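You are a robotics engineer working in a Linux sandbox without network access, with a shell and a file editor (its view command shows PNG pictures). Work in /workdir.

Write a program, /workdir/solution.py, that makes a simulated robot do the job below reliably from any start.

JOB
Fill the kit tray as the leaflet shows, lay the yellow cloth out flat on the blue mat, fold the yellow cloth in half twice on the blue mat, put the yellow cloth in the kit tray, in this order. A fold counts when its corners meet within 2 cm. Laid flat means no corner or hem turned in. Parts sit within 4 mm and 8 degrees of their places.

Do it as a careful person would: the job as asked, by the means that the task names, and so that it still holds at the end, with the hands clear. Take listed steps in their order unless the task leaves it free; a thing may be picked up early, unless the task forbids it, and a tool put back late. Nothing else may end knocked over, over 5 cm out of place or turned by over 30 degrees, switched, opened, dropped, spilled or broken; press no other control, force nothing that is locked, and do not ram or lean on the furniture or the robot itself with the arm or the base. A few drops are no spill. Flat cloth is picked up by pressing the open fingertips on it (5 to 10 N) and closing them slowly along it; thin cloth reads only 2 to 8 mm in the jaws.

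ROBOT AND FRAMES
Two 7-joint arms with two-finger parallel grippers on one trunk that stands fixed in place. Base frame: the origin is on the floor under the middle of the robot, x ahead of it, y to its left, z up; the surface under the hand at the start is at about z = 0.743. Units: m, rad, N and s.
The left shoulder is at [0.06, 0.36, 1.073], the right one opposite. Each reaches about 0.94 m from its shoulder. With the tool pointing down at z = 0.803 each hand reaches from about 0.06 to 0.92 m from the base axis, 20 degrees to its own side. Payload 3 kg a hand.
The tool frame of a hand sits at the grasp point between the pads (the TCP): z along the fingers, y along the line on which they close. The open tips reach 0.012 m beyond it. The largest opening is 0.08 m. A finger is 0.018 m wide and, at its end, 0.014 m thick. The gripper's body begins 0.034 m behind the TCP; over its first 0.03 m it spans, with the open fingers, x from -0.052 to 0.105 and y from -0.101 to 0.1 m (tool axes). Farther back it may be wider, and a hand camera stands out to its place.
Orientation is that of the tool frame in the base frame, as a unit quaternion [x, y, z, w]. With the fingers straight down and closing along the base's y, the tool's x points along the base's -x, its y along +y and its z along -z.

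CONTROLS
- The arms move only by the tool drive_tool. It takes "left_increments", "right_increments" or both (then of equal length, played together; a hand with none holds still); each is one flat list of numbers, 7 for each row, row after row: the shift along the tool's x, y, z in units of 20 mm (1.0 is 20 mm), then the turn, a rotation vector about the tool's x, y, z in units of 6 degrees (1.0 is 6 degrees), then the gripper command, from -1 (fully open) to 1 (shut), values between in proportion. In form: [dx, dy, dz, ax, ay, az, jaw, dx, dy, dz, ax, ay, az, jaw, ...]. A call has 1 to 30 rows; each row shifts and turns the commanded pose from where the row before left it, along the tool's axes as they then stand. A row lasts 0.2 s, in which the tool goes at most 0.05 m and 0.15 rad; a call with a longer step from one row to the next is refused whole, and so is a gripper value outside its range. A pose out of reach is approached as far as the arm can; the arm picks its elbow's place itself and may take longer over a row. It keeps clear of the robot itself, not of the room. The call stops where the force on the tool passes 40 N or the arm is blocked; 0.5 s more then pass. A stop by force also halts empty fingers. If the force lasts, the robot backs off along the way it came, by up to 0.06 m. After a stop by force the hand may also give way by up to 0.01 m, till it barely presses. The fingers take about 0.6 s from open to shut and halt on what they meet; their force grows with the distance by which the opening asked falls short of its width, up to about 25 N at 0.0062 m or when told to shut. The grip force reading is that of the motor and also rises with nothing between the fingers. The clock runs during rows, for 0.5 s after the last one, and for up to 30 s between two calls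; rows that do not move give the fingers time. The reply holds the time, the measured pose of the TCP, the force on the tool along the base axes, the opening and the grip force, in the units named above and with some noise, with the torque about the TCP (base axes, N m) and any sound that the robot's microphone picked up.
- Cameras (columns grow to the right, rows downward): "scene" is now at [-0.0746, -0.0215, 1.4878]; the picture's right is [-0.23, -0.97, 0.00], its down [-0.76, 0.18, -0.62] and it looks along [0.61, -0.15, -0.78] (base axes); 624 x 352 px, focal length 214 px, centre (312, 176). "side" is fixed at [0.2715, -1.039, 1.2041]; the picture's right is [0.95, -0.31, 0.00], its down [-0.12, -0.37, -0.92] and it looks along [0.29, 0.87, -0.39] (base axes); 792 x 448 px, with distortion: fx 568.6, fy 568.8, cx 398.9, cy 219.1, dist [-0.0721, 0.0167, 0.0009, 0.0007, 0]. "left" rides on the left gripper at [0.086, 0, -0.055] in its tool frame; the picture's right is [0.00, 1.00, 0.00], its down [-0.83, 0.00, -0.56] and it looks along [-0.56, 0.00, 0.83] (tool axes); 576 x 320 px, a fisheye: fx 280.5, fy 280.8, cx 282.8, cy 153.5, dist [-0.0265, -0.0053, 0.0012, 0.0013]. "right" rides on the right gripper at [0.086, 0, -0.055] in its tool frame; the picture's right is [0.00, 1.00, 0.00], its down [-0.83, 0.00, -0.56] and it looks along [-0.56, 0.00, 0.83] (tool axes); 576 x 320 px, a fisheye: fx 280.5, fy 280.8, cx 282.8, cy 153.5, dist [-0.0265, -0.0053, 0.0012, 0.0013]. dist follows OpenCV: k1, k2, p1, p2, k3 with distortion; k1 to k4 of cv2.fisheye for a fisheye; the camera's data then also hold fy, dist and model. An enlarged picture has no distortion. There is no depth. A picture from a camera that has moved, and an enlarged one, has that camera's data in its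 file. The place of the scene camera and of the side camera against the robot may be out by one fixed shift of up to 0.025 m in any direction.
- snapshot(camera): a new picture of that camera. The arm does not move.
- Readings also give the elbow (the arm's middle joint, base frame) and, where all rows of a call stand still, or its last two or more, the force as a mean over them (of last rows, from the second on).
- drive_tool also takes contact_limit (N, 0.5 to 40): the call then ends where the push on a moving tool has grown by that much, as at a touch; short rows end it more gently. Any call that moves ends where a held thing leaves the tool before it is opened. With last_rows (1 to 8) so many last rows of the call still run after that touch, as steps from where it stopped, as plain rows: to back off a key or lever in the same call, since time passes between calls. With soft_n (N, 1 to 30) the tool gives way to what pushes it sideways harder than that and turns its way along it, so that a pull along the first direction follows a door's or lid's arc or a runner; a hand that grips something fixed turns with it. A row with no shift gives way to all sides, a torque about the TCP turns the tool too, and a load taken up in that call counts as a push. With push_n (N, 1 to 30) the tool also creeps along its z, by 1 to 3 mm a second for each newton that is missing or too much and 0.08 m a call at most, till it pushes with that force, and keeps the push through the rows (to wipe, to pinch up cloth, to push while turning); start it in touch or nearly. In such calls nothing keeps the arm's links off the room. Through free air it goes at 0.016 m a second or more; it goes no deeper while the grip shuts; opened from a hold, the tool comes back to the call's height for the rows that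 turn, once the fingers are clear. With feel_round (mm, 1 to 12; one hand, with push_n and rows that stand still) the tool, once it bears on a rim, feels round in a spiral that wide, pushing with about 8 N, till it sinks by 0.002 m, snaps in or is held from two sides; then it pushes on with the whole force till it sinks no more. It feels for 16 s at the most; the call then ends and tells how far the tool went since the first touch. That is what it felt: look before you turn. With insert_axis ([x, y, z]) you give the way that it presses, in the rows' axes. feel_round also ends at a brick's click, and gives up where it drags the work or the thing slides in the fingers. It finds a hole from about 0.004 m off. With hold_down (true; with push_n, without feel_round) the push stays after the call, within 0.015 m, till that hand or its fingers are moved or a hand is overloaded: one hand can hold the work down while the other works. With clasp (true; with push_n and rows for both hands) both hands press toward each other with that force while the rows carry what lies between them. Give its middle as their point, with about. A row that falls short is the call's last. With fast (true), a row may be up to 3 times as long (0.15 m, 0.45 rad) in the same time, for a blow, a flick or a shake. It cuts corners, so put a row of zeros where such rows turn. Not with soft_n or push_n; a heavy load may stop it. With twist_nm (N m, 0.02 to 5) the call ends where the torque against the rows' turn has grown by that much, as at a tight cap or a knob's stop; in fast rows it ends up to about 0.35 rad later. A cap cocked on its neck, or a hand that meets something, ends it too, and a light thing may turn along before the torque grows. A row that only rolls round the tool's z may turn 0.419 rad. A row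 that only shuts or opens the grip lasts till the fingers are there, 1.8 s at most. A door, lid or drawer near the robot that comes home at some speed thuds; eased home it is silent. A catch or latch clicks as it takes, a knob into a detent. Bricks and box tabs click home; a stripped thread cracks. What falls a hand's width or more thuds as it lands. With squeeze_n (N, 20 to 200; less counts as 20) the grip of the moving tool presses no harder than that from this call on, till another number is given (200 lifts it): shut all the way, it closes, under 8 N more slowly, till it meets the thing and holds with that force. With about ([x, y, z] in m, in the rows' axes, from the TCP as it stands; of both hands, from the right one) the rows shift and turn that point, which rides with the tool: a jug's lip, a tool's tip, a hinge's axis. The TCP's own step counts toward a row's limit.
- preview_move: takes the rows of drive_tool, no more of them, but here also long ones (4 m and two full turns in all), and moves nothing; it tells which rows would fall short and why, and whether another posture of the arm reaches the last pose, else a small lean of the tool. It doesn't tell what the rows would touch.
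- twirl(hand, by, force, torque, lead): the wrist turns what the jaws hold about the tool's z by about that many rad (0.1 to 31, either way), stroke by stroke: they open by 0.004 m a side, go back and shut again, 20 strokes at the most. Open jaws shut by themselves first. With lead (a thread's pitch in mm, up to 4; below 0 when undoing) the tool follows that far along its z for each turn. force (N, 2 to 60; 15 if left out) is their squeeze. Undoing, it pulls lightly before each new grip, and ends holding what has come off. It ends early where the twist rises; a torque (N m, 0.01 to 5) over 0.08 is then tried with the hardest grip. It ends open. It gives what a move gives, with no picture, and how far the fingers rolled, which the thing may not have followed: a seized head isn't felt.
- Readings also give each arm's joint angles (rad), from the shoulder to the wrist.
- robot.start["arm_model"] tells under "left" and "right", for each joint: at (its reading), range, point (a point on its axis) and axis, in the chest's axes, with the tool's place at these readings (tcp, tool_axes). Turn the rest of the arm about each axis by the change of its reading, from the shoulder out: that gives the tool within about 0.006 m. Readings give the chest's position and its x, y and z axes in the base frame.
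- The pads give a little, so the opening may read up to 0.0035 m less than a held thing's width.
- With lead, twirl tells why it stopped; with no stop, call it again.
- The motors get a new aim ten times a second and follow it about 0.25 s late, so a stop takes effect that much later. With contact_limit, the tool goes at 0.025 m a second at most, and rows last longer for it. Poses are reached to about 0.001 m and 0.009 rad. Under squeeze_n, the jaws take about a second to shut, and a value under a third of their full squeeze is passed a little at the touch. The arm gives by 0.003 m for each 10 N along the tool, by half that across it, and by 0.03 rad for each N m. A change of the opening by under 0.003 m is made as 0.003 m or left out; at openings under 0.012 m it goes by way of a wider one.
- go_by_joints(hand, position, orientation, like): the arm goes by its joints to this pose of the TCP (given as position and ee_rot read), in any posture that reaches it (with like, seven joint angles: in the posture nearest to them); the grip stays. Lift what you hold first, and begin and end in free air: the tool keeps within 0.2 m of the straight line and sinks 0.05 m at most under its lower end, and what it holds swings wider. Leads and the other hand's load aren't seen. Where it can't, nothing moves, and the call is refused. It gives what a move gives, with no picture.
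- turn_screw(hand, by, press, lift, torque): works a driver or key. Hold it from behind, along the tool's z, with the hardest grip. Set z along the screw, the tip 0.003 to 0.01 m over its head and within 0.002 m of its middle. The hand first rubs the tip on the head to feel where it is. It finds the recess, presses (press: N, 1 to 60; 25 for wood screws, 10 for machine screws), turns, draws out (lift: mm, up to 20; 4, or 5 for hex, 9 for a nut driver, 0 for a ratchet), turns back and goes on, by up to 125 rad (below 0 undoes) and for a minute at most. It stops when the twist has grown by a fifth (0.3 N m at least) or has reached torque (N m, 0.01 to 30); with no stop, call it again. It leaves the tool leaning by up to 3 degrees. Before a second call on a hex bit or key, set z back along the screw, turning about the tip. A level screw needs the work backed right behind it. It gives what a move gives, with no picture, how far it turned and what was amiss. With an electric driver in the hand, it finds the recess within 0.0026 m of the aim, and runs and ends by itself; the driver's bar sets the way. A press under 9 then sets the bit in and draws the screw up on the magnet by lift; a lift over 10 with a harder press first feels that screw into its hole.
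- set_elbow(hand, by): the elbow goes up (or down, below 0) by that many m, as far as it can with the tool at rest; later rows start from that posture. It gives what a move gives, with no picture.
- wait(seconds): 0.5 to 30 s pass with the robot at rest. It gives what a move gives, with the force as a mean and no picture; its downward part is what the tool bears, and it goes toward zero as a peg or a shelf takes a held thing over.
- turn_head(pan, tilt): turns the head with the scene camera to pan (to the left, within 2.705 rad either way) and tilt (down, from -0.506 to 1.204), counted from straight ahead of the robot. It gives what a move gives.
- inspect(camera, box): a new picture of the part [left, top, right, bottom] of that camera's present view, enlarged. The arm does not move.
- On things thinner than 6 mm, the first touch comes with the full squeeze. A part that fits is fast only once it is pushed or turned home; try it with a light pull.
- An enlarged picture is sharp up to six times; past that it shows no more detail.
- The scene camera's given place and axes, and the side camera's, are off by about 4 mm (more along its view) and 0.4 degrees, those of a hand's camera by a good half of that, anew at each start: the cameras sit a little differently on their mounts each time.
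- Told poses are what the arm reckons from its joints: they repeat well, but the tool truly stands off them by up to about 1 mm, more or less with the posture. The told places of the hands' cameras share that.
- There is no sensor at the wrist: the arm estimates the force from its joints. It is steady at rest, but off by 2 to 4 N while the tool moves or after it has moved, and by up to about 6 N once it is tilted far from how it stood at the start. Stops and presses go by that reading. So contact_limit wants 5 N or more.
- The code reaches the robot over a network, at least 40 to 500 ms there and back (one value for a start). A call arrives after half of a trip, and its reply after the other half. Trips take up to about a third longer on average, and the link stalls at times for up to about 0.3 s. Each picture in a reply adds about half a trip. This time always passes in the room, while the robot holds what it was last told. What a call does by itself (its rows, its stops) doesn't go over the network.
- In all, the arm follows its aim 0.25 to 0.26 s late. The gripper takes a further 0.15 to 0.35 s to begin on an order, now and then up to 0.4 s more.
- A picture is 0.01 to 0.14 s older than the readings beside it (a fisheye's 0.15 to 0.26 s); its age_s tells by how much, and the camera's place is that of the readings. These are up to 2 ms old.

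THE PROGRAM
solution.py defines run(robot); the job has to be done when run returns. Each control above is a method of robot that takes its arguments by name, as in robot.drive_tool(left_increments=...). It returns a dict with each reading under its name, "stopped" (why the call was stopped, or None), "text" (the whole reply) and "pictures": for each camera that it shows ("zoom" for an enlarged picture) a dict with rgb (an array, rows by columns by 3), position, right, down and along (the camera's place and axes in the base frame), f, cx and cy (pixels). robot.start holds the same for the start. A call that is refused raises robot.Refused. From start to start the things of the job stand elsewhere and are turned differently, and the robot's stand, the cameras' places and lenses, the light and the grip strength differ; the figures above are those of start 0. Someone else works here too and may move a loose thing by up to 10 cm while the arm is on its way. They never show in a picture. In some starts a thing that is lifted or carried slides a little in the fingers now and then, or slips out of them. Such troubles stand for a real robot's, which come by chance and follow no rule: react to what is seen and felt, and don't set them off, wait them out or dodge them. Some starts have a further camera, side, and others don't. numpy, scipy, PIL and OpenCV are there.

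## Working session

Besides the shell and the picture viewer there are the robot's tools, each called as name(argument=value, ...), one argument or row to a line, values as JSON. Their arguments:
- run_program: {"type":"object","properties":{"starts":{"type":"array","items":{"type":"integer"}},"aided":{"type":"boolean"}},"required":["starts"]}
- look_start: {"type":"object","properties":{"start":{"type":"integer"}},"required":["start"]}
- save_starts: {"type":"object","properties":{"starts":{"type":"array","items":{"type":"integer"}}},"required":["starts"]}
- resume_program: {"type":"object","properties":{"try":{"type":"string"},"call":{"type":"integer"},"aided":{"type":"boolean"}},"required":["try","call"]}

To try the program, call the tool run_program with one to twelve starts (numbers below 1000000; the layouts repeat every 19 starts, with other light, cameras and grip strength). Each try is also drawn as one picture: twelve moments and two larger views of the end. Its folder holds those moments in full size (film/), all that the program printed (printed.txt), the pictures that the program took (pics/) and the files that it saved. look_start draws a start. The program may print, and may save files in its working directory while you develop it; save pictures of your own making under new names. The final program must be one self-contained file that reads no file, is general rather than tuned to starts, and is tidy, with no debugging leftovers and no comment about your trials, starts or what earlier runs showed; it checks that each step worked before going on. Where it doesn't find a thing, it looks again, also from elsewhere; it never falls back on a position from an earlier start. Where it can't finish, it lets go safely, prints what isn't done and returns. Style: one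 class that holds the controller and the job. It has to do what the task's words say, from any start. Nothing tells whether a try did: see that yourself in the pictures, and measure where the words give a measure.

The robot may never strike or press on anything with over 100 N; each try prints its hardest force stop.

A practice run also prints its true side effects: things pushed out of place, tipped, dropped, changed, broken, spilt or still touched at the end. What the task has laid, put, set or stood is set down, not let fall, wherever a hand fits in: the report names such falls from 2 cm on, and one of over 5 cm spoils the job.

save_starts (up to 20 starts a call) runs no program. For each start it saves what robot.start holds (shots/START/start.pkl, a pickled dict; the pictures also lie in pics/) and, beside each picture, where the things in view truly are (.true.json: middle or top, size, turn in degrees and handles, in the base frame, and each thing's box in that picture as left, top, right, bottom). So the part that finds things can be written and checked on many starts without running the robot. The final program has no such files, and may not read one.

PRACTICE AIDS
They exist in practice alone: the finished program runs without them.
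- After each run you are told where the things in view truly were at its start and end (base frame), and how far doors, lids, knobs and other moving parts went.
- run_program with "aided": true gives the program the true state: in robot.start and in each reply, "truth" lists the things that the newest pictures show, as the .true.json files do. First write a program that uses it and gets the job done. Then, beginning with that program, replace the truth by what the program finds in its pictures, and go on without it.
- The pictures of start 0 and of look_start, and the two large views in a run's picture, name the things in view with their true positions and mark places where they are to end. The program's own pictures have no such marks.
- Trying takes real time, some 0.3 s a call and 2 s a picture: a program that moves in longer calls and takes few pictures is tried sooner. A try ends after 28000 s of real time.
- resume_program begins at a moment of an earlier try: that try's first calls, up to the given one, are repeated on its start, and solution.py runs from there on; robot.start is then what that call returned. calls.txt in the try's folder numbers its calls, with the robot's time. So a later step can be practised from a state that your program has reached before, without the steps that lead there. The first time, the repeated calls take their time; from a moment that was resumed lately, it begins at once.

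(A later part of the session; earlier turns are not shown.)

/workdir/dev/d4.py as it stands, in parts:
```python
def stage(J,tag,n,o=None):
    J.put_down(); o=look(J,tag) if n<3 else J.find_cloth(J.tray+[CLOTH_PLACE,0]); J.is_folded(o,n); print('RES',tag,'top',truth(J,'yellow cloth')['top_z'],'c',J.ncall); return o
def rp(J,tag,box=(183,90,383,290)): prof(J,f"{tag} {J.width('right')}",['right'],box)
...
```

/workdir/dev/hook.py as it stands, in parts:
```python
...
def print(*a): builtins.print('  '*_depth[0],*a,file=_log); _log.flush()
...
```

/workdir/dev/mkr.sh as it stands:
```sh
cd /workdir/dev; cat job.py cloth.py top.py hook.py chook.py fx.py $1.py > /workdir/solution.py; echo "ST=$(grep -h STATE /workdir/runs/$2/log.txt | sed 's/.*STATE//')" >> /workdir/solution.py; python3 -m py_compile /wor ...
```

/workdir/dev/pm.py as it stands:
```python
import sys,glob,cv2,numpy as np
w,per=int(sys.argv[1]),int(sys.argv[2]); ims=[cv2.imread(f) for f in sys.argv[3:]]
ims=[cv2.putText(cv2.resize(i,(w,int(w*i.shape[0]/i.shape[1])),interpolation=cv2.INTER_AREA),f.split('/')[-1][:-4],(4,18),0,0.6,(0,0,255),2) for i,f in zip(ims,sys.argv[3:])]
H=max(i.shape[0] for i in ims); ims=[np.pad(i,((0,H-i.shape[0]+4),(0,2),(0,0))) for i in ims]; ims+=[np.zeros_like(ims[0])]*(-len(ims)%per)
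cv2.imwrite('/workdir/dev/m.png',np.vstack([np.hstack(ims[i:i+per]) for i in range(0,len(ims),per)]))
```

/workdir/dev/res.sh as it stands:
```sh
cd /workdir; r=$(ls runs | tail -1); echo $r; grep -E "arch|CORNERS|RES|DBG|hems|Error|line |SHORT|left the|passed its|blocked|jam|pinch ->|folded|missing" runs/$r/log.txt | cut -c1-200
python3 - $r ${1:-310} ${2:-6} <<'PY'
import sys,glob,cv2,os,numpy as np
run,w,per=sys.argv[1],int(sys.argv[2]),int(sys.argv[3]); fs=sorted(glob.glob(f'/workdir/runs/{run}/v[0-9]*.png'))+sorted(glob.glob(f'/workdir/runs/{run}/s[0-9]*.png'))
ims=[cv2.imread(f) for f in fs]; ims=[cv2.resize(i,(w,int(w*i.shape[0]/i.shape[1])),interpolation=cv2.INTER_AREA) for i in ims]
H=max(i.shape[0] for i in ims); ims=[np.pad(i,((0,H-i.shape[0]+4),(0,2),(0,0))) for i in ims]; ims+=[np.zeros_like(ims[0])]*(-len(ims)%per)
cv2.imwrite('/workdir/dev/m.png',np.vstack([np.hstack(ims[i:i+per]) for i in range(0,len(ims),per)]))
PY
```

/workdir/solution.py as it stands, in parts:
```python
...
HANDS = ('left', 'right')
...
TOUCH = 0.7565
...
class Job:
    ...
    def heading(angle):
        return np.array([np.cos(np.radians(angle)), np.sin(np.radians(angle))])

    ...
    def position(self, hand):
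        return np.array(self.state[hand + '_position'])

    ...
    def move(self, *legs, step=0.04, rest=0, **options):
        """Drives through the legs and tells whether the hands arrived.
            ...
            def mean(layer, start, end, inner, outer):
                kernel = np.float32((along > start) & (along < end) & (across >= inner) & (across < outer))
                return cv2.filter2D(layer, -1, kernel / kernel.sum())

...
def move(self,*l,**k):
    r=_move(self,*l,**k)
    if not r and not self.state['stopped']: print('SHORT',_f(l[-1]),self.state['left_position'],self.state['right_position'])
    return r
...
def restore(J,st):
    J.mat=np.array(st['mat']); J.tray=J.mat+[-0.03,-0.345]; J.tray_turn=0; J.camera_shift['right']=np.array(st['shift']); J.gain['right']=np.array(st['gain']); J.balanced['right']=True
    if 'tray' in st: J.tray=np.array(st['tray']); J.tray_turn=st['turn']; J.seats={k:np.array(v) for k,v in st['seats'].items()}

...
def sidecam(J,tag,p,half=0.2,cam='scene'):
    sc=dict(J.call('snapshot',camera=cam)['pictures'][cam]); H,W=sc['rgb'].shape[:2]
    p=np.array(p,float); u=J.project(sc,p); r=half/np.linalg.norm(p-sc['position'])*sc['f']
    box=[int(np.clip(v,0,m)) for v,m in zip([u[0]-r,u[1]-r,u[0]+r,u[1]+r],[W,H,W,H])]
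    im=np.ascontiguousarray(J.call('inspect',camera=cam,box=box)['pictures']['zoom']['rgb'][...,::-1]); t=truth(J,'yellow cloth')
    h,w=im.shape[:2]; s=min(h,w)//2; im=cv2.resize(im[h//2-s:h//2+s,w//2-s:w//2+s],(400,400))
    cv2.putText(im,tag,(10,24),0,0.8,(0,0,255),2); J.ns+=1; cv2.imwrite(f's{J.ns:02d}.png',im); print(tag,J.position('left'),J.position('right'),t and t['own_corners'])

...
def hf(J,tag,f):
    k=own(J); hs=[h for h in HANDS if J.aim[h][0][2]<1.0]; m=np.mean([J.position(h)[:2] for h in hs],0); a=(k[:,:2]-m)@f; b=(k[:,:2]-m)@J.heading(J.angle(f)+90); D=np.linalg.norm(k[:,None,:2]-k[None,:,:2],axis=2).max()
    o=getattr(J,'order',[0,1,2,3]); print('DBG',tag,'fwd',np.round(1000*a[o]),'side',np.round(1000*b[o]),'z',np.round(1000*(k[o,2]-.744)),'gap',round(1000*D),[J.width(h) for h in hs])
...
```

View /workdir/runs/144_start86/film.png

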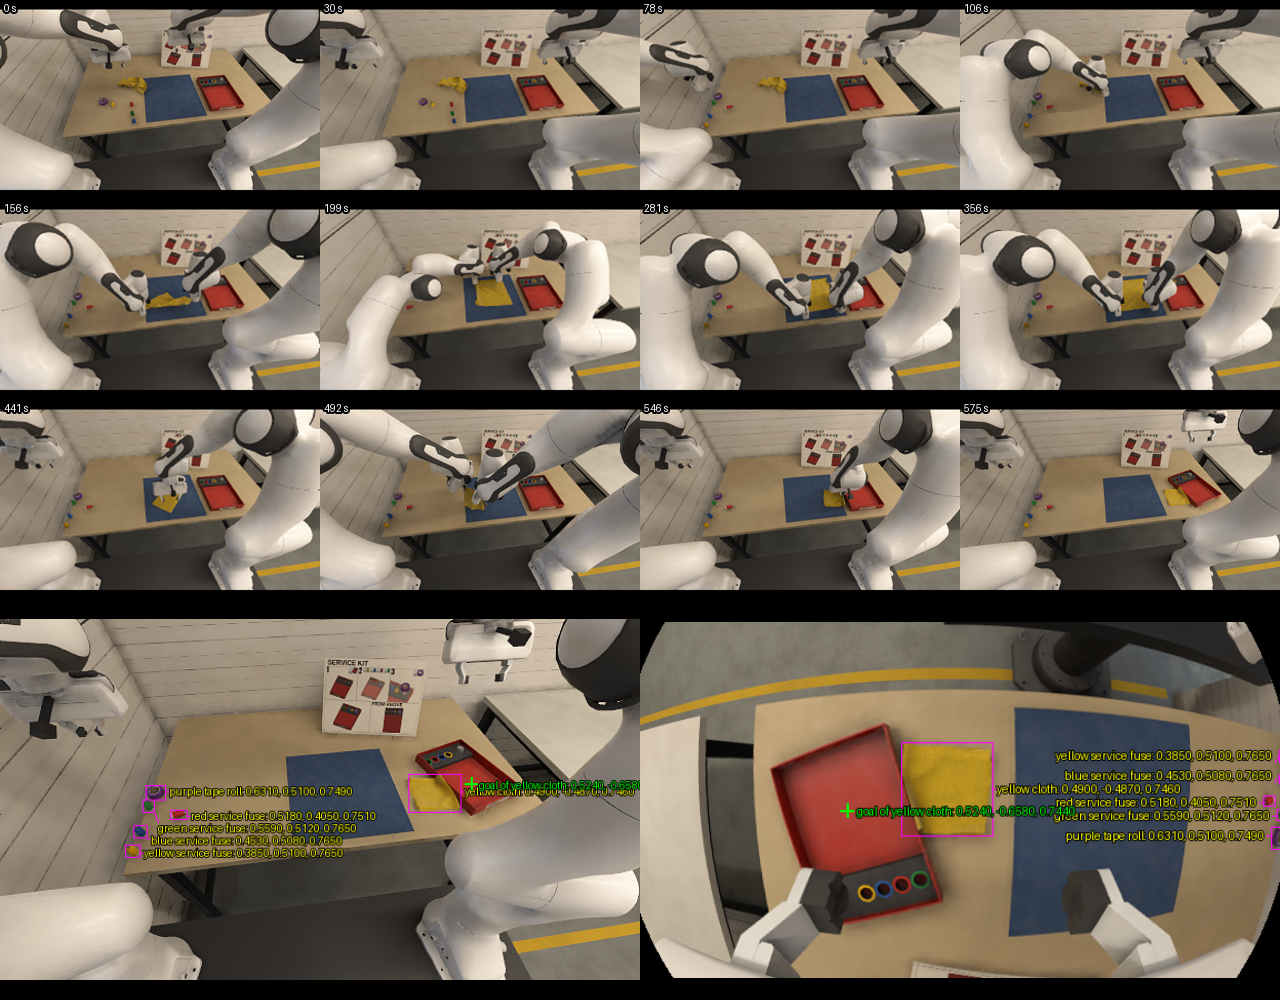

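```bash
cd /workdir; python3 -c "import mujoco; print(mujoco.__version__)"; python3 -c "import numba; print(numba.__version__)" 2>&1 | tail -1; nproc; free -g | head -2
```

```text
3.10.0
ModuleNotFoundError: No module named 'numba'
2
               total        used        free      shared  buff/cache   available
Mem:               3           0           3           0           0           3
```

```bash
cd /workdir; python3 dev/pm.py 400 4 runs/144_start82/s03.png runs/144_start84/s03.png runs/144_start85/s03.png runs/144_start86/s03.png runs/144_start88/s03.png runs/144_start88/s05.png runs/144_start88/s06.png runs/139_start51/s03.png; cat runs/122_start51/solution.py | awk '/^def dev/{p=1} p' | cut -c1-260; grep -E "DBG|RES" runs/122_start51/log.txt | cut -c1-200; for r in 131 132 133 134 135 137 138; do echo "-- $r"; awk '/^def dev/{p=1} p' runs/${r}_start51/solution.py | grep -v "^ST=" | cut -c1-240;  grep -E "DBG|RES" runs/${r}_start51/log.txt | cut -c1-160; done
```

```text
def dev(J):
    restore(J,ST); o=look(J,'f2'); stow(J,o,0.066,8); o=stage(J,'tray',3); closeup(J,J.square(o)[0][3],'a',0,-30); tug(J,o,0.012); o=stage(J,'tray',3); closeup(J,J.square(o)[0][3],'b',0,-30);  tug(J,o,0.03); o=stage(J,'tray',3); closeup(J,J.square(o)[0][3],'c'
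ST= {'mat': [0.5570000410079956, -0.07019999623298645], 'shift': [-0.001564674827125542, 0.00028801986236298737, -0.0010553864969851297], 'gain': [0.9933774834437086, 0.9820630530172475, 1.0241907806356088]}
 DBG before fwd [ 1.  7. -7. -1.] side [-3. -1.  1.  3.] z [ 0. 13.  1.  0.] gap 14 [0.05, 0.0798]
 DBG pinched fwd [ 1.  9. -8. -2.] side [-4.  0.  1.  2.] z [ 0. 13.  1.  0.] gap 17 [0.05, 0.0037]
 DBG down fwd [-6. 13. -5. -3.] side [-3.  1.  2.  0.] z [ 1. 15.  2.  2.] gap 19 [0.05, 0.0037]
 DBG after fwd [-6. 14. -5. -3.] side [-3.  1.  3. -0.] z [ 1. 15.  2.  2.] gap 20 [0.05, 0.0498]
 RES f3 T [20] c 23
 RES tray top 0.767 c 23
 DBG tugging fwd [-6. 14. -5. -4.] side [-3.  1.  3. -0.] z [ 1. 13.  3.  2.] gap 20 [0.05, 0.0]
 DBG tugged fwd [-6. 14. -5. -4.] side [-3.  1.  3. -1.] z [ 1. 14.  2.  2.] gap 19 [0.05, 0.0]
 RES f3 T [19] c 34
 RES tray top 0.767 c 34
 DBG tugging fwd [-1.  2. -1. -1.] side [-3.  1.  3. -0.] z [ 1. 12.  3.  2.] gap 6 [0.05, 0.0]
 DBG tugged fwd [-1.  2. -1. -1.] side [-3.  0.  3.  0.] z [ 1. 12.  3.  2.] gap 6 [0.05, 0.0]
 RES f3 T [6] c 45
 RES tray top 0.767 c 45
-- 131
def dev(J):
    restore(J,ST); o=look(J,'F1'); J.second_fold(o); stage(J,'F2',2)
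 DBG arch d01 d23 d12 d03 [233, 236, 6, 3] z [ 1. 11.  0.  0.] [0.0025, 0.05]
 DBG in d01 d23 d12 d03 [233, 235, 5, 3] z [ 1. 11.  0.  0.] [0.0025, 0.05]
 DBG shut d01 d23 d12 d03 [207, 212, 5, 4] z [ 1. 11.  0.  0.] [0.0025, 0.0035]
 DBG up d01 d23 d12 d03 [39, 11, 21, 19] z [52. 56. 43. 46.] [0.0025, 0.0035]
 DBG down d01 d23 d12 d03 [9, 5, 7, 13] z [ 0. 12.  0.  0.] [0.0025, 0.0037]
 RES f2 T [15] c 35
 RES F2 top 0.761 c 35
-- 132
def dev(J):
    restore(J,ST); J.use('right')
    J.travel('right',dict(at=[0.4,-0.23,0.9],yaw=90,pitch=0,jaws=0.0))
    for x,y,el in ((0.36,-0.23,0),(0.36,-0.23,0),(0.36,-0.23,-0.05),(0.42,-0.23,0)):
        if el: J.move({'right':J.raised('right',0.83)}); J.call('set_elbow',hand='right',by=el)
        if x>0.4: J.travel('right',dict(at=[0.42,-0.23,0.9],yaw=90,pitch=0,jaws=0.0))
        J.move({'right':dict(at=[x,y,TOUCH+0.012],yaw=90,pitch=0)},dict({'right':dict(at=[x,y,TOUCH+0.0025])},step=0.004))
        r=J.move({'right':{},'rows':14},push_n=7); print('RES',x,y,el,r,J.state['right_joint angles'],J.state['right_position'],J.state['right_contact_force'],J.state['stopped'])
    print('RES',[j['range'] for j in J.robot.start['arm_model']['right']['joints']] if 'arm_model' in J.robot.start else '')
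 RES 0.36 -0.23 0 True [0.532, 0.319, 0.054, 2.836, 0.723, -0.021, -1.709] [0.359, -0.2291, 0.7553] [-2.9, -0.3, 7.1] None
 RES 0.36 -0.23 0 True [0.527, 0.319, 0.052, 2.834, 0.714, -0.019, -1.707] [0.3602, -0.2304, 0.7551] [-2.9, 0.5, 6.0] None
 RES 0.36 -0.23 -0.05 False [2.419, -0.52, -2.346, 2.724, -1.478, 0.365, -0.096] [0.3595, -0.2303, 0.7554] [-0.5, -0.1, 0.2] stopped in row 4 (right hand): the 
 RES 0.42 -0.23 0 True [0.386, 0.358, -0.017, 2.719, 0.091, 0.065, -1.297] [0.4199, -0.2302, 0.7553] [-3.4, -2.9, 9.0] None
    print('RES',[j['range'] for j in J.robot.start['arm_model']['right']['joints']] if 'arm_model' in J.robot.start else '')
-- 133
def dev(J):
    restore(J,ST); J.use('right')
    for pitch in (0,10,-10):
      for x,y,yaw in ((0.365,-0.228,94),(0.358,-0.223,88),(0.37,-0.25,96)):
        J.travel('right',dict(at=[0.5,-0.23,0.95],yaw=0,pitch=0,jaws=0.052)); z=TOUCH+0.0016*(pitch!=0)
        L=lambda x,r,**k:{'right':dict(at=[x,y,z+r],yaw=yaw,pitch=pitch,roll=-1.2,**k)}
        J.move(L(x,0.13),L(x,0.04),dict(L(x,0.012),step=0.015),dict(L(x,0.0025),step=0.004),step=0.05); a=J.state['right_joint angles']
        r=J.move({'right':{},'rows':5},dict(L(x+0.019,0.0025,jaws=0.014),rows=12),rest=2,push_n=7); print('RES',pitch,x,y,r,a,J.state['right_joint angles'],J.state['right_position'][2],J.state['right_contact_force'])
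 RES 0 0.365 -0.228 False [0.433, 0.293, -0.01, 2.882, 0.03, -0.052, -1.25] [0.431, 0.316, -0.01, 2.876, 0.028, -0.068, -1.25] 0.7549 [-0.6, -0.1, -1.1]
 RES 0 0.358 -0.223 True [0.473, 0.298, -0.038, 2.89, -0.03, -0.068, -1.07] [0.456, 0.318, -0.037, 2.864, -0.045, -0.056, -1.077] 0.7548 [-32.5, 6.1, 5.8]
 RES 0 0.37 -0.25 False [0.372, 0.297, 0.028, 2.885, 0.208, -0.061, -1.482] [0.368, 0.307, 0.033, 2.892, 0.206, -0.084, -1.473] 0.757 [1.1, 0.5, 1.6]
 RES 10 0.365 -0.228 False [0.867, 0.319, -0.276, 2.721, 1.552, 0.23, -2.571] [0.866, 0.346, -0.271, 2.7, 1.557, 0.227, -2.574] 0.7563 [-5.5, 1.4, -0.2]
 RES 10 0.358 -0.223 False [1.014, 0.337, -0.374, 2.719, 1.67, 0.243, -2.52] [1.002, 0.354, -0.372, 2.702, 1.625, 0.25, -2.478] 0.7575 [-3.1, -2.8, -1.3]
 RES 10 0.37 -0.25 False [0.843, 0.326, -0.312, 2.724, 1.55, 0.244, -2.665] [0.838, 0.335, -0.304, 2.719, 1.58, 0.246, -2.683] 0.7572 [-0.8, -0.3, -0.6]
 RES -10 0.365 -0.228 False [0.445, 0.284, -0.131, 2.775, -0.92, 0.175, -0.412] [0.408, 0.304, -0.094, 2.758, -0.873, 0.188, -0.469] 0.7566 [4.6, -5.2, 11.2]
 RES -10 0.358 -0.223 False [0.41, 0.276, -0.075, 2.787, -0.883, 0.19, -0.332] [0.393, 0.302, -0.066, 2.761, -0.867, 0.19, -0.356] 0.7569 [-0.8, -1.7, 4.5]
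 RES -10 0.37 -0.25 False [0.332, 0.284, -0.106, 2.772, -1.051, 0.175, -0.408] [0.311, 0.298, -0.086, 2.765, -1.019, 0.182, -0.452] 0.7569 [-2.5, -0.6, 2.0]
-- 134
def dev(J):
    restore(J,ST); J.use('right')
    for force,pitch in ((7,0),(4,0),(7,10)):
      for x,y,yaw in ((0.39,-0.25,94),(0.388,-0.24,88),(0.4,-0.255,96)):
        J.travel('right',dict(at=[0.5,-0.23,0.95],yaw=0,pitch=0,jaws=0.052)); z=TOUCH+0.0016*(pitch!=0)
        L=lambda x,r,**k:{'right':dict(at=[x,y,z+r],yaw=yaw,pitch=pitch,roll=-1.2,**k)}
        J.move(L(x,0.13),L(x,0.04),dict(L(x,0.012),step=0.015),dict(L(x,0.0025),step=0.004),step=0.05); a=J.state['right_joint angles']
        r=J.move({'right':{},'rows':5},dict(L(x+0.019,0.0025,jaws=0.014),rows=12),rest=2,push_n=force); print('RES',force,pitch,x,y,r,a,J.state['right_position'],J.state['right_contact_force'])
 RES 7 0 0.39 -0.25 False [0.374, 0.307, -0.023, 2.834, 0.087, -0.016, -1.374] [0.3913, -0.2496, 0.7556] [-1.6, -0.4, -2.2]
 RES 7 0 0.388 -0.24 True [0.379, 0.314, -0.019, 2.831, 0.017, -0.024, -1.19] [0.4075, -0.2395, 0.7554] [-3.6, -1.4, 6.6]
 RES 7 0 0.4 -0.255 True [0.344, 0.321, -0.003, 2.812, 0.154, -0.014, -1.492] [0.4176, -0.2558, 0.7555] [-9.2, 1.5, 8.3]
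 RES 4 0 0.39 -0.25 True [0.361, 0.312, -0.005, 2.838, 0.115, -0.031, -1.401] [0.408, -0.2498, 0.7559] [-5.0, 0.1, 4.0]
 RES 4 0 0.388 -0.24 False [0.393, 0.312, -0.026, 2.833, 0.038, -0.023, -1.211] [0.3899, -0.2404, 0.7557] [-2.3, -0.9, -1.9]
 RES 4 0 0.4 -0.255 True [0.33, 0.319, -0.016, 2.812, 0.047, -0.01, -1.405] [0.4203, -0.2556, 0.7555] [-1.7, 0.7, 2.9]
 RES 7 10 0.39 -0.25 False [0.642, 0.326, -0.154, 2.693, 1.422, 0.204, -2.552] [0.3927, -0.249, 0.7568] [-1.8, 1.1, 2.3]
 RES 7 10 0.388 -0.24 False [0.733, 0.34, -0.206, 2.679, 1.515, 0.206, -2.496] [0.3887, -0.2394, 0.7566] [-2.2, -1.0, -0.1]
 RES 7 10 0.4 -0.255 False [0.545, 0.323, -0.094, 2.69, 1.299, 0.192, -2.503] [0.4004, -0.2547, 0.757] [-0.6, -0.1, -0.7]
-- 135
def dev(J):
    restore(J,ST); o=look(J,'F1'); J.second_fold(o); stage(J,'F2',2)
 DBG arch d01 d23 d12 d03 [250, 252, 4, 2] z [ 2. 11.  0.  0.] [0.0025, 0.05]
 DBG arch d01 d23 d12 d03 [239, 241, 4, 3] z [ 2. 11.  0.  0.] [0.0025, 0.05]
 DBG shut d01 d23 d12 d03 [219, 224, 6, 3] z [ 1. 11.  0.  0.] [0.0025, 0.0035]
 DBG down d01 d23 d12 d03 [15, 7, 6, 21] z [ 0. 12.  0.  1.] [0.0025, 0.0035]
 RES f2 T [19] c 37
 RES F2 top 0.772 c 37
-- 137
def dev(J): grab(J,0.006,0.046,drop=0.01)
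 DBG shut d01 d23 d12 d03 [197, 200, 4, 2] z [ 1. 10.  0.  0.] [0.0025, 0.0035]
 DBG up fwd [ 29. -10.  12.  13.] side [-70. -78. -74. -72.] z [57. 59. 49. 51.] gap 40 [0.0025, 0.0035]
 DBG down fwd [-73. -90. -94. -86.] side [-92. -91. -91. -82.] z [ 0. 12.  0.  2.] gap 21 [0.0025, 0.0037]
-- 138
def dev(J): grab(J,0.012,0.046,drop=0.005)
 DBG shut d01 d23 d12 d03 [197, 201, 3, 4] z [ 1. 10.  0.  0.] [0.0025, 0.004]
 DBG up fwd [ 24. -12.   9.   9.] side [-77. -76. -71. -78.] z [59. 56. 47. 53.] gap 36 [0.0025, 0.004]
 DBG down fwd [-74. -93. -97. -93.] side [-92. -88. -87. -81.] z [ 0. 12.  0.  0.] gap 23 [0.0025, 0.004]
```

View /workdir/dev/m.png

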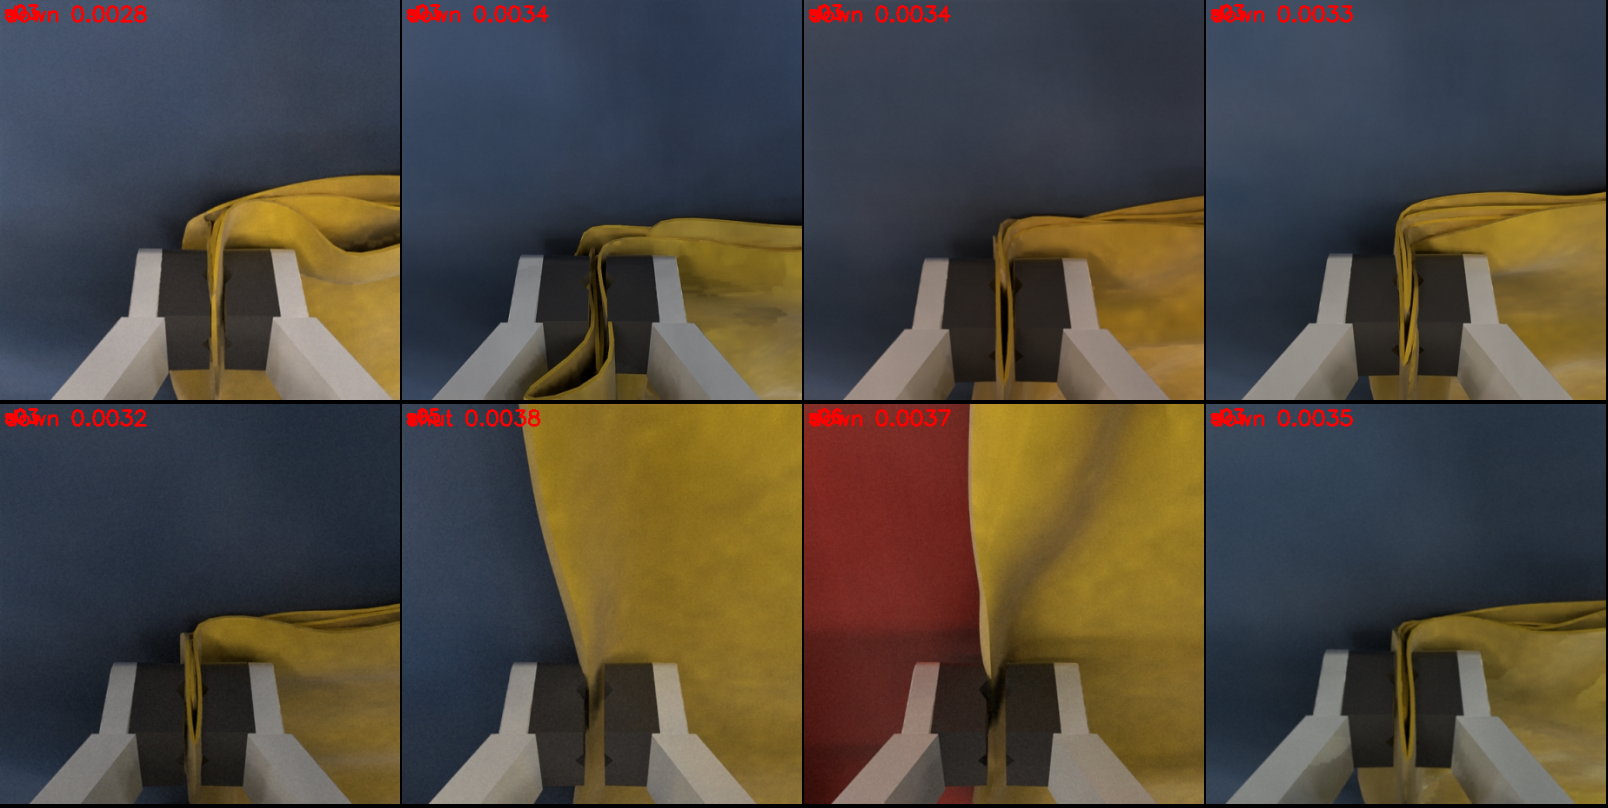

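```bash
cd /workdir; for r in 114 129 130; do echo "-- $r"; awk '/^def dev/{p=1} p' runs/${r}_start51/solution.py | grep -v "^ST=" | cut -c1-300;  grep -E "DBG|RES" runs/${r}_start51/log.txt | cut -c1-160; done
cat >> dev/y.py <<'EOF'
def rolled(J,path,forward,end,log=True):
    st={h:J.aim[h][0][:2] for h in HANDS}; mid=np.mean(list(st.values()),0)
    for b,r,ro in path:
        leg={h:dict(at=[*end-b*forward+p-mid,TOUCH+r],roll=-ro*float(np.sign(J.heading(J.aim[h][1][0]+90)@forward))) for h,p in st.items()}
        ok=J.move(leg,step=0.03)
        if log: hf(J,f'{b} {r} {ro} {ok}',forward)
EOF
cp dev/y.py dev/d4.py; cat >> dev/d4.py <<'EOF'
def dev(J):
    restore(J,ST); J.order=[0,3,2,1]; f=J.heading(J.aim['right'][1][0]-90); mid=(J.position('left')+J.position('right'))[:2]/2; end=mid+0.17*f
    rolled(J,[(0.17,0.138,5),(0.11,0.105,25),(0.05,0.07,40),(0.0,0.045,45)],f,end); rp(J,'down'); sidecam(J,'side',[*end-0.05*f,0.76],0.15,'side')
    J.move({h:dict(jaws=0.016) for h in HANDS},rest=2); hf(J,'open',f)
    J.move({h:dict(at=J.aim[h][0]+[*0.03*f,0.015]) for h in HANDS},step=0.008); hf(J,'off',f)
    J.move({h:dict(at=J.aim[h][0]+[0,0,0.08],roll=0) for h in HANDS}); stage(J,'F2',2);  sidecam(J,'side',[*end-0.05*f,0.76],0.15,'side')
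EOF
sh dev/mkr.sh d4 104_start51
```

```text
-- 114
def dev(J):
    restore(J,ST); o=look(J,'f1'); tent2(J,o,[(0.04,0,0.0),(0.05,12,0.005),(0.065,15,0.01),(0.065,25,0.01),(0.08,25,0.015),(0.1,30,0.02)],0.04,go=False)
-- 129
def dev(J):
    restore(J,ST); o=look(J,'F1'); spot,direction,along,forward=frame(J,o)
    P=lambda back,rise,**m: dict(at=[*spot-back*along,TOUCH+rise],**m)
    J.travel('right',P(0.24,0.17,yaw=direction,pitch=15,jaws=0.08))
    J.pinch({'left':(spot,direction-180,0.05)},0.018)
    J.move({'right':P(0.17,0.05,yaw=direction,pitch=15,roll=0)}); dl(J,'p')
    for back,rise in ((0,0.04),(-0.03,0.04),(-0.06,0.04),(-0.09,0.04),(-0.09,0.07),(-0.12,0.07),(-0.12,0.04),(-0.15,0.02)):
        J.move({'left':P(back,rise),'right':P(back+0.17,0.05)},step=0.01,rest=1); dl(J,f'{back} {rise}')
 DBG p d01 d23 d12 d03 [283, 283, 4, 4] z [ 1. 11.  0.  0.] [0.0022, 0.08]
 DBG 0 0.04 d01 d23 d12 d03 [273, 273, 4, 3] z [ 1. 11.  0.  0.] [0.0022, 0.08]
 DBG -0.03 0.04 d01 d23 d12 d03 [229, 230, 4, 3] z [ 1. 11.  0.  0.] [0.0022, 0.08]
 DBG -0.06 0.04 d01 d23 d12 d03 [198, 199, 4, 3] z [ 1. 11.  0.  0.] [0.0022, 0.08]
 DBG -0.09 0.04 d01 d23 d12 d03 [189, 190, 4, 3] z [ 1. 11.  0.  0.] [0.0022, 0.08]
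 DBG -0.09 0.07 d01 d23 d12 d03 [176, 177, 4, 3] z [ 0. 10.  0.  0.] [0.0022, 0.08]
 DBG -0.12 0.07 d01 d23 d12 d03 [153, 154, 4, 4] z [ 0. 11.  0.  0.] [0.0022, 0.08]
 DBG -0.12 0.04 d01 d23 d12 d03 [166, 168, 5, 4] z [ 0. 11.  0.  0.] [0.0022, 0.08]
 DBG -0.15 0.02 d01 d23 d12 d03 [153, 156, 5, 2] z [ 1. 11.  0.  0.] [0.0022, 0.08]
-- 130
def dev(J):
    restore(J,ST); o=look(J,'F1'); J.second_fold(o); stage(J,'F2',2)
 DBG arch d01 d23 d12 d03 [257, 259, 5, 3] z [ 2. 11.  0.  0.] [0.0035, 0.056]
 DBG arch [0.0035] 27 -179 z2 | -174 -20 z11 | -177 -16 z0 | 26 -176 z0
 DBG in d01 d23 d12 d03 [255, 258, 5, 2] z [ 1. 11.  0.  0.] [0.0035, 0.056]
 DBG in [0.0035] 25 -178 z1 | -174 -20 z11 | -177 -16 z0 | 25 -176 z0
 DBG shut d01 d23 d12 d03 [213, 228, 14, 3] z [ 2. 11.  0.  0.] [0.0035, 0.003]
 DBG shut [0.0035, 0.003] 46 -124 z2 | -123 4 z11 | -131 15 z0 | 49 -123 z0
 DBG up d01 d23 d12 d03 [30, 4, 19, 15] z [52. 68. 44. 44.] [0.0035, 0.003]
 DBG up [0.0035, 0.003] -19 -60 z52 | -50 -69 z68 | -34 -59 z45 | -33 -55 z44
 DBG down d01 d23 d12 d03 [24, 17, 14, 13] z [ 0. 10.  0.  2.] [0.0035, 0.003]
 DBG down [0.0035, 0.003] -111 0 z0 | -126 -19 z10 | -135 -8 z0 | -123 3 z2
 RES f2 T [19] c 40
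 RES F2 top 0.761 c 40
```

resume_program(
  try="139_start51",
  call=159,
  aided=true,
)

```text
start 51: the program ran to its end; ended at 405 s after 24 calls; force stops 0; side effects: none; picture: runs/145_start51/film.png
truly, at the start (base frame, m): green service fuse middle [0.515, 0.286, 0.765], turned -145.0 degrees; red service fuse middle [0.492, 0.34, 0.765], turned 35.0 degrees; blue service fuse middle [0.385, 0.276, 0.765], turned 121.0 degrees; yellow service fuse middle [0.453, 0.168, 0.765], turned 53.0 degrees; purple tape roll middle [0.441, 0.429, 0.749], turned -129.0 degrees; yellow cloth middle [0.649, 0.293, 0.757], its own corners [[0.666, 0.39, 0.741], [0.646, 0.3, 0.741], [0.603, 0.157, 0.741], [0.578, 0.321, 0.742]], 26% lying open; blue mat top [0.56, -0.07, 0.743], turned -90.0 degrees; kit tray top [0.49, -0.415, 0.744], turned -90.0 degrees
truly, at the end (base frame, m): green service fuse middle [0.558, 0.608, 0.765], turned 135.0 degrees; red service fuse middle [0.502, 0.61, 0.765], turned -20.0 degrees; blue service fuse middle [0.439, 0.609, 0.765], turned 46.0 degrees; yellow service fuse middle [0.381, 0.609, 0.765], turned -16.0 degrees; purple tape roll middle [0.627, 0.608, 0.749], turned 131.0 degrees; yellow cloth middle [0.524, -0.033, 0.747], its own corners [[0.439, -0.063, 0.744], [0.43, -0.061, 0.757], [0.426, -0.059, 0.744], [0.433, -0.055, 0.744]], 27% lying open; blue mat top [0.56, -0.07, 0.743], turned -90.0 degrees; kit tray top [0.49, -0.415, 0.744], turned -90.0 degrees
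```

```bash
cd /workdir; sh dev/res.sh 380 4
```

```text
145_start51
 DBG 0.17 0.138 5 True fwd [ 19.  -4.  -2. -31.] side [-70. -75. -81. -75.] z [21. 18. 18. 29.] gap 50 [0.0025, 0.0035]
 DBG 0.11 0.105 25 True fwd [ -5. -33. -33. -59.] side [-69. -72. -74. -82.] z [ 0. -1.  0.  9.] gap 56 [0.0025, 0.0035]
 DBG 0.05 0.07 40 True fwd [-57. -87. -91. -95.] side [-75. -78. -85. -86.] z [ 0.  3.  0. 13.] gap 40 [0.0025, 0.0035]
 SHORT {left:{at:(0.6168,-0.01381,0.8015),roll:-45},right:{at:(0.5406,-0.1138,0.8015),roll:45}} [0.5825, 0.0135, 0.8227] [0.5212, -0.0968, 0.8143]
 DBG 0.0 0.045 45 False fwd [-75. -83. -87. -82.] side [-85. -83. -91. -92.] z [ 0.  0.  0. 10.] gap 13 [0.0025, 0.0035]
 DBG open fwd [-77. -86. -89. -85.] side [-86. -83. -90. -90.] z [ 0.  0.  0. 13.] gap 14 [0.0155, 0.0165]
 DBG off fwd [ -99. -108. -111. -107.] side [-86. -83. -90. -89.] z [ 0.  0.  0. 13.] gap 14 [0.0155, 0.0165]
 folded 2 0.1501 0.1509 0.969 [5. 4. 1. 3.] [150. 147. 148. 149.]
 RES f2 T [13] c 22
 CORNERS 2 7 -3 z0 | -2 -1 z13 | -6 0 z0 | 1 4 z0
 RES F2 top 0.761 c 22
```

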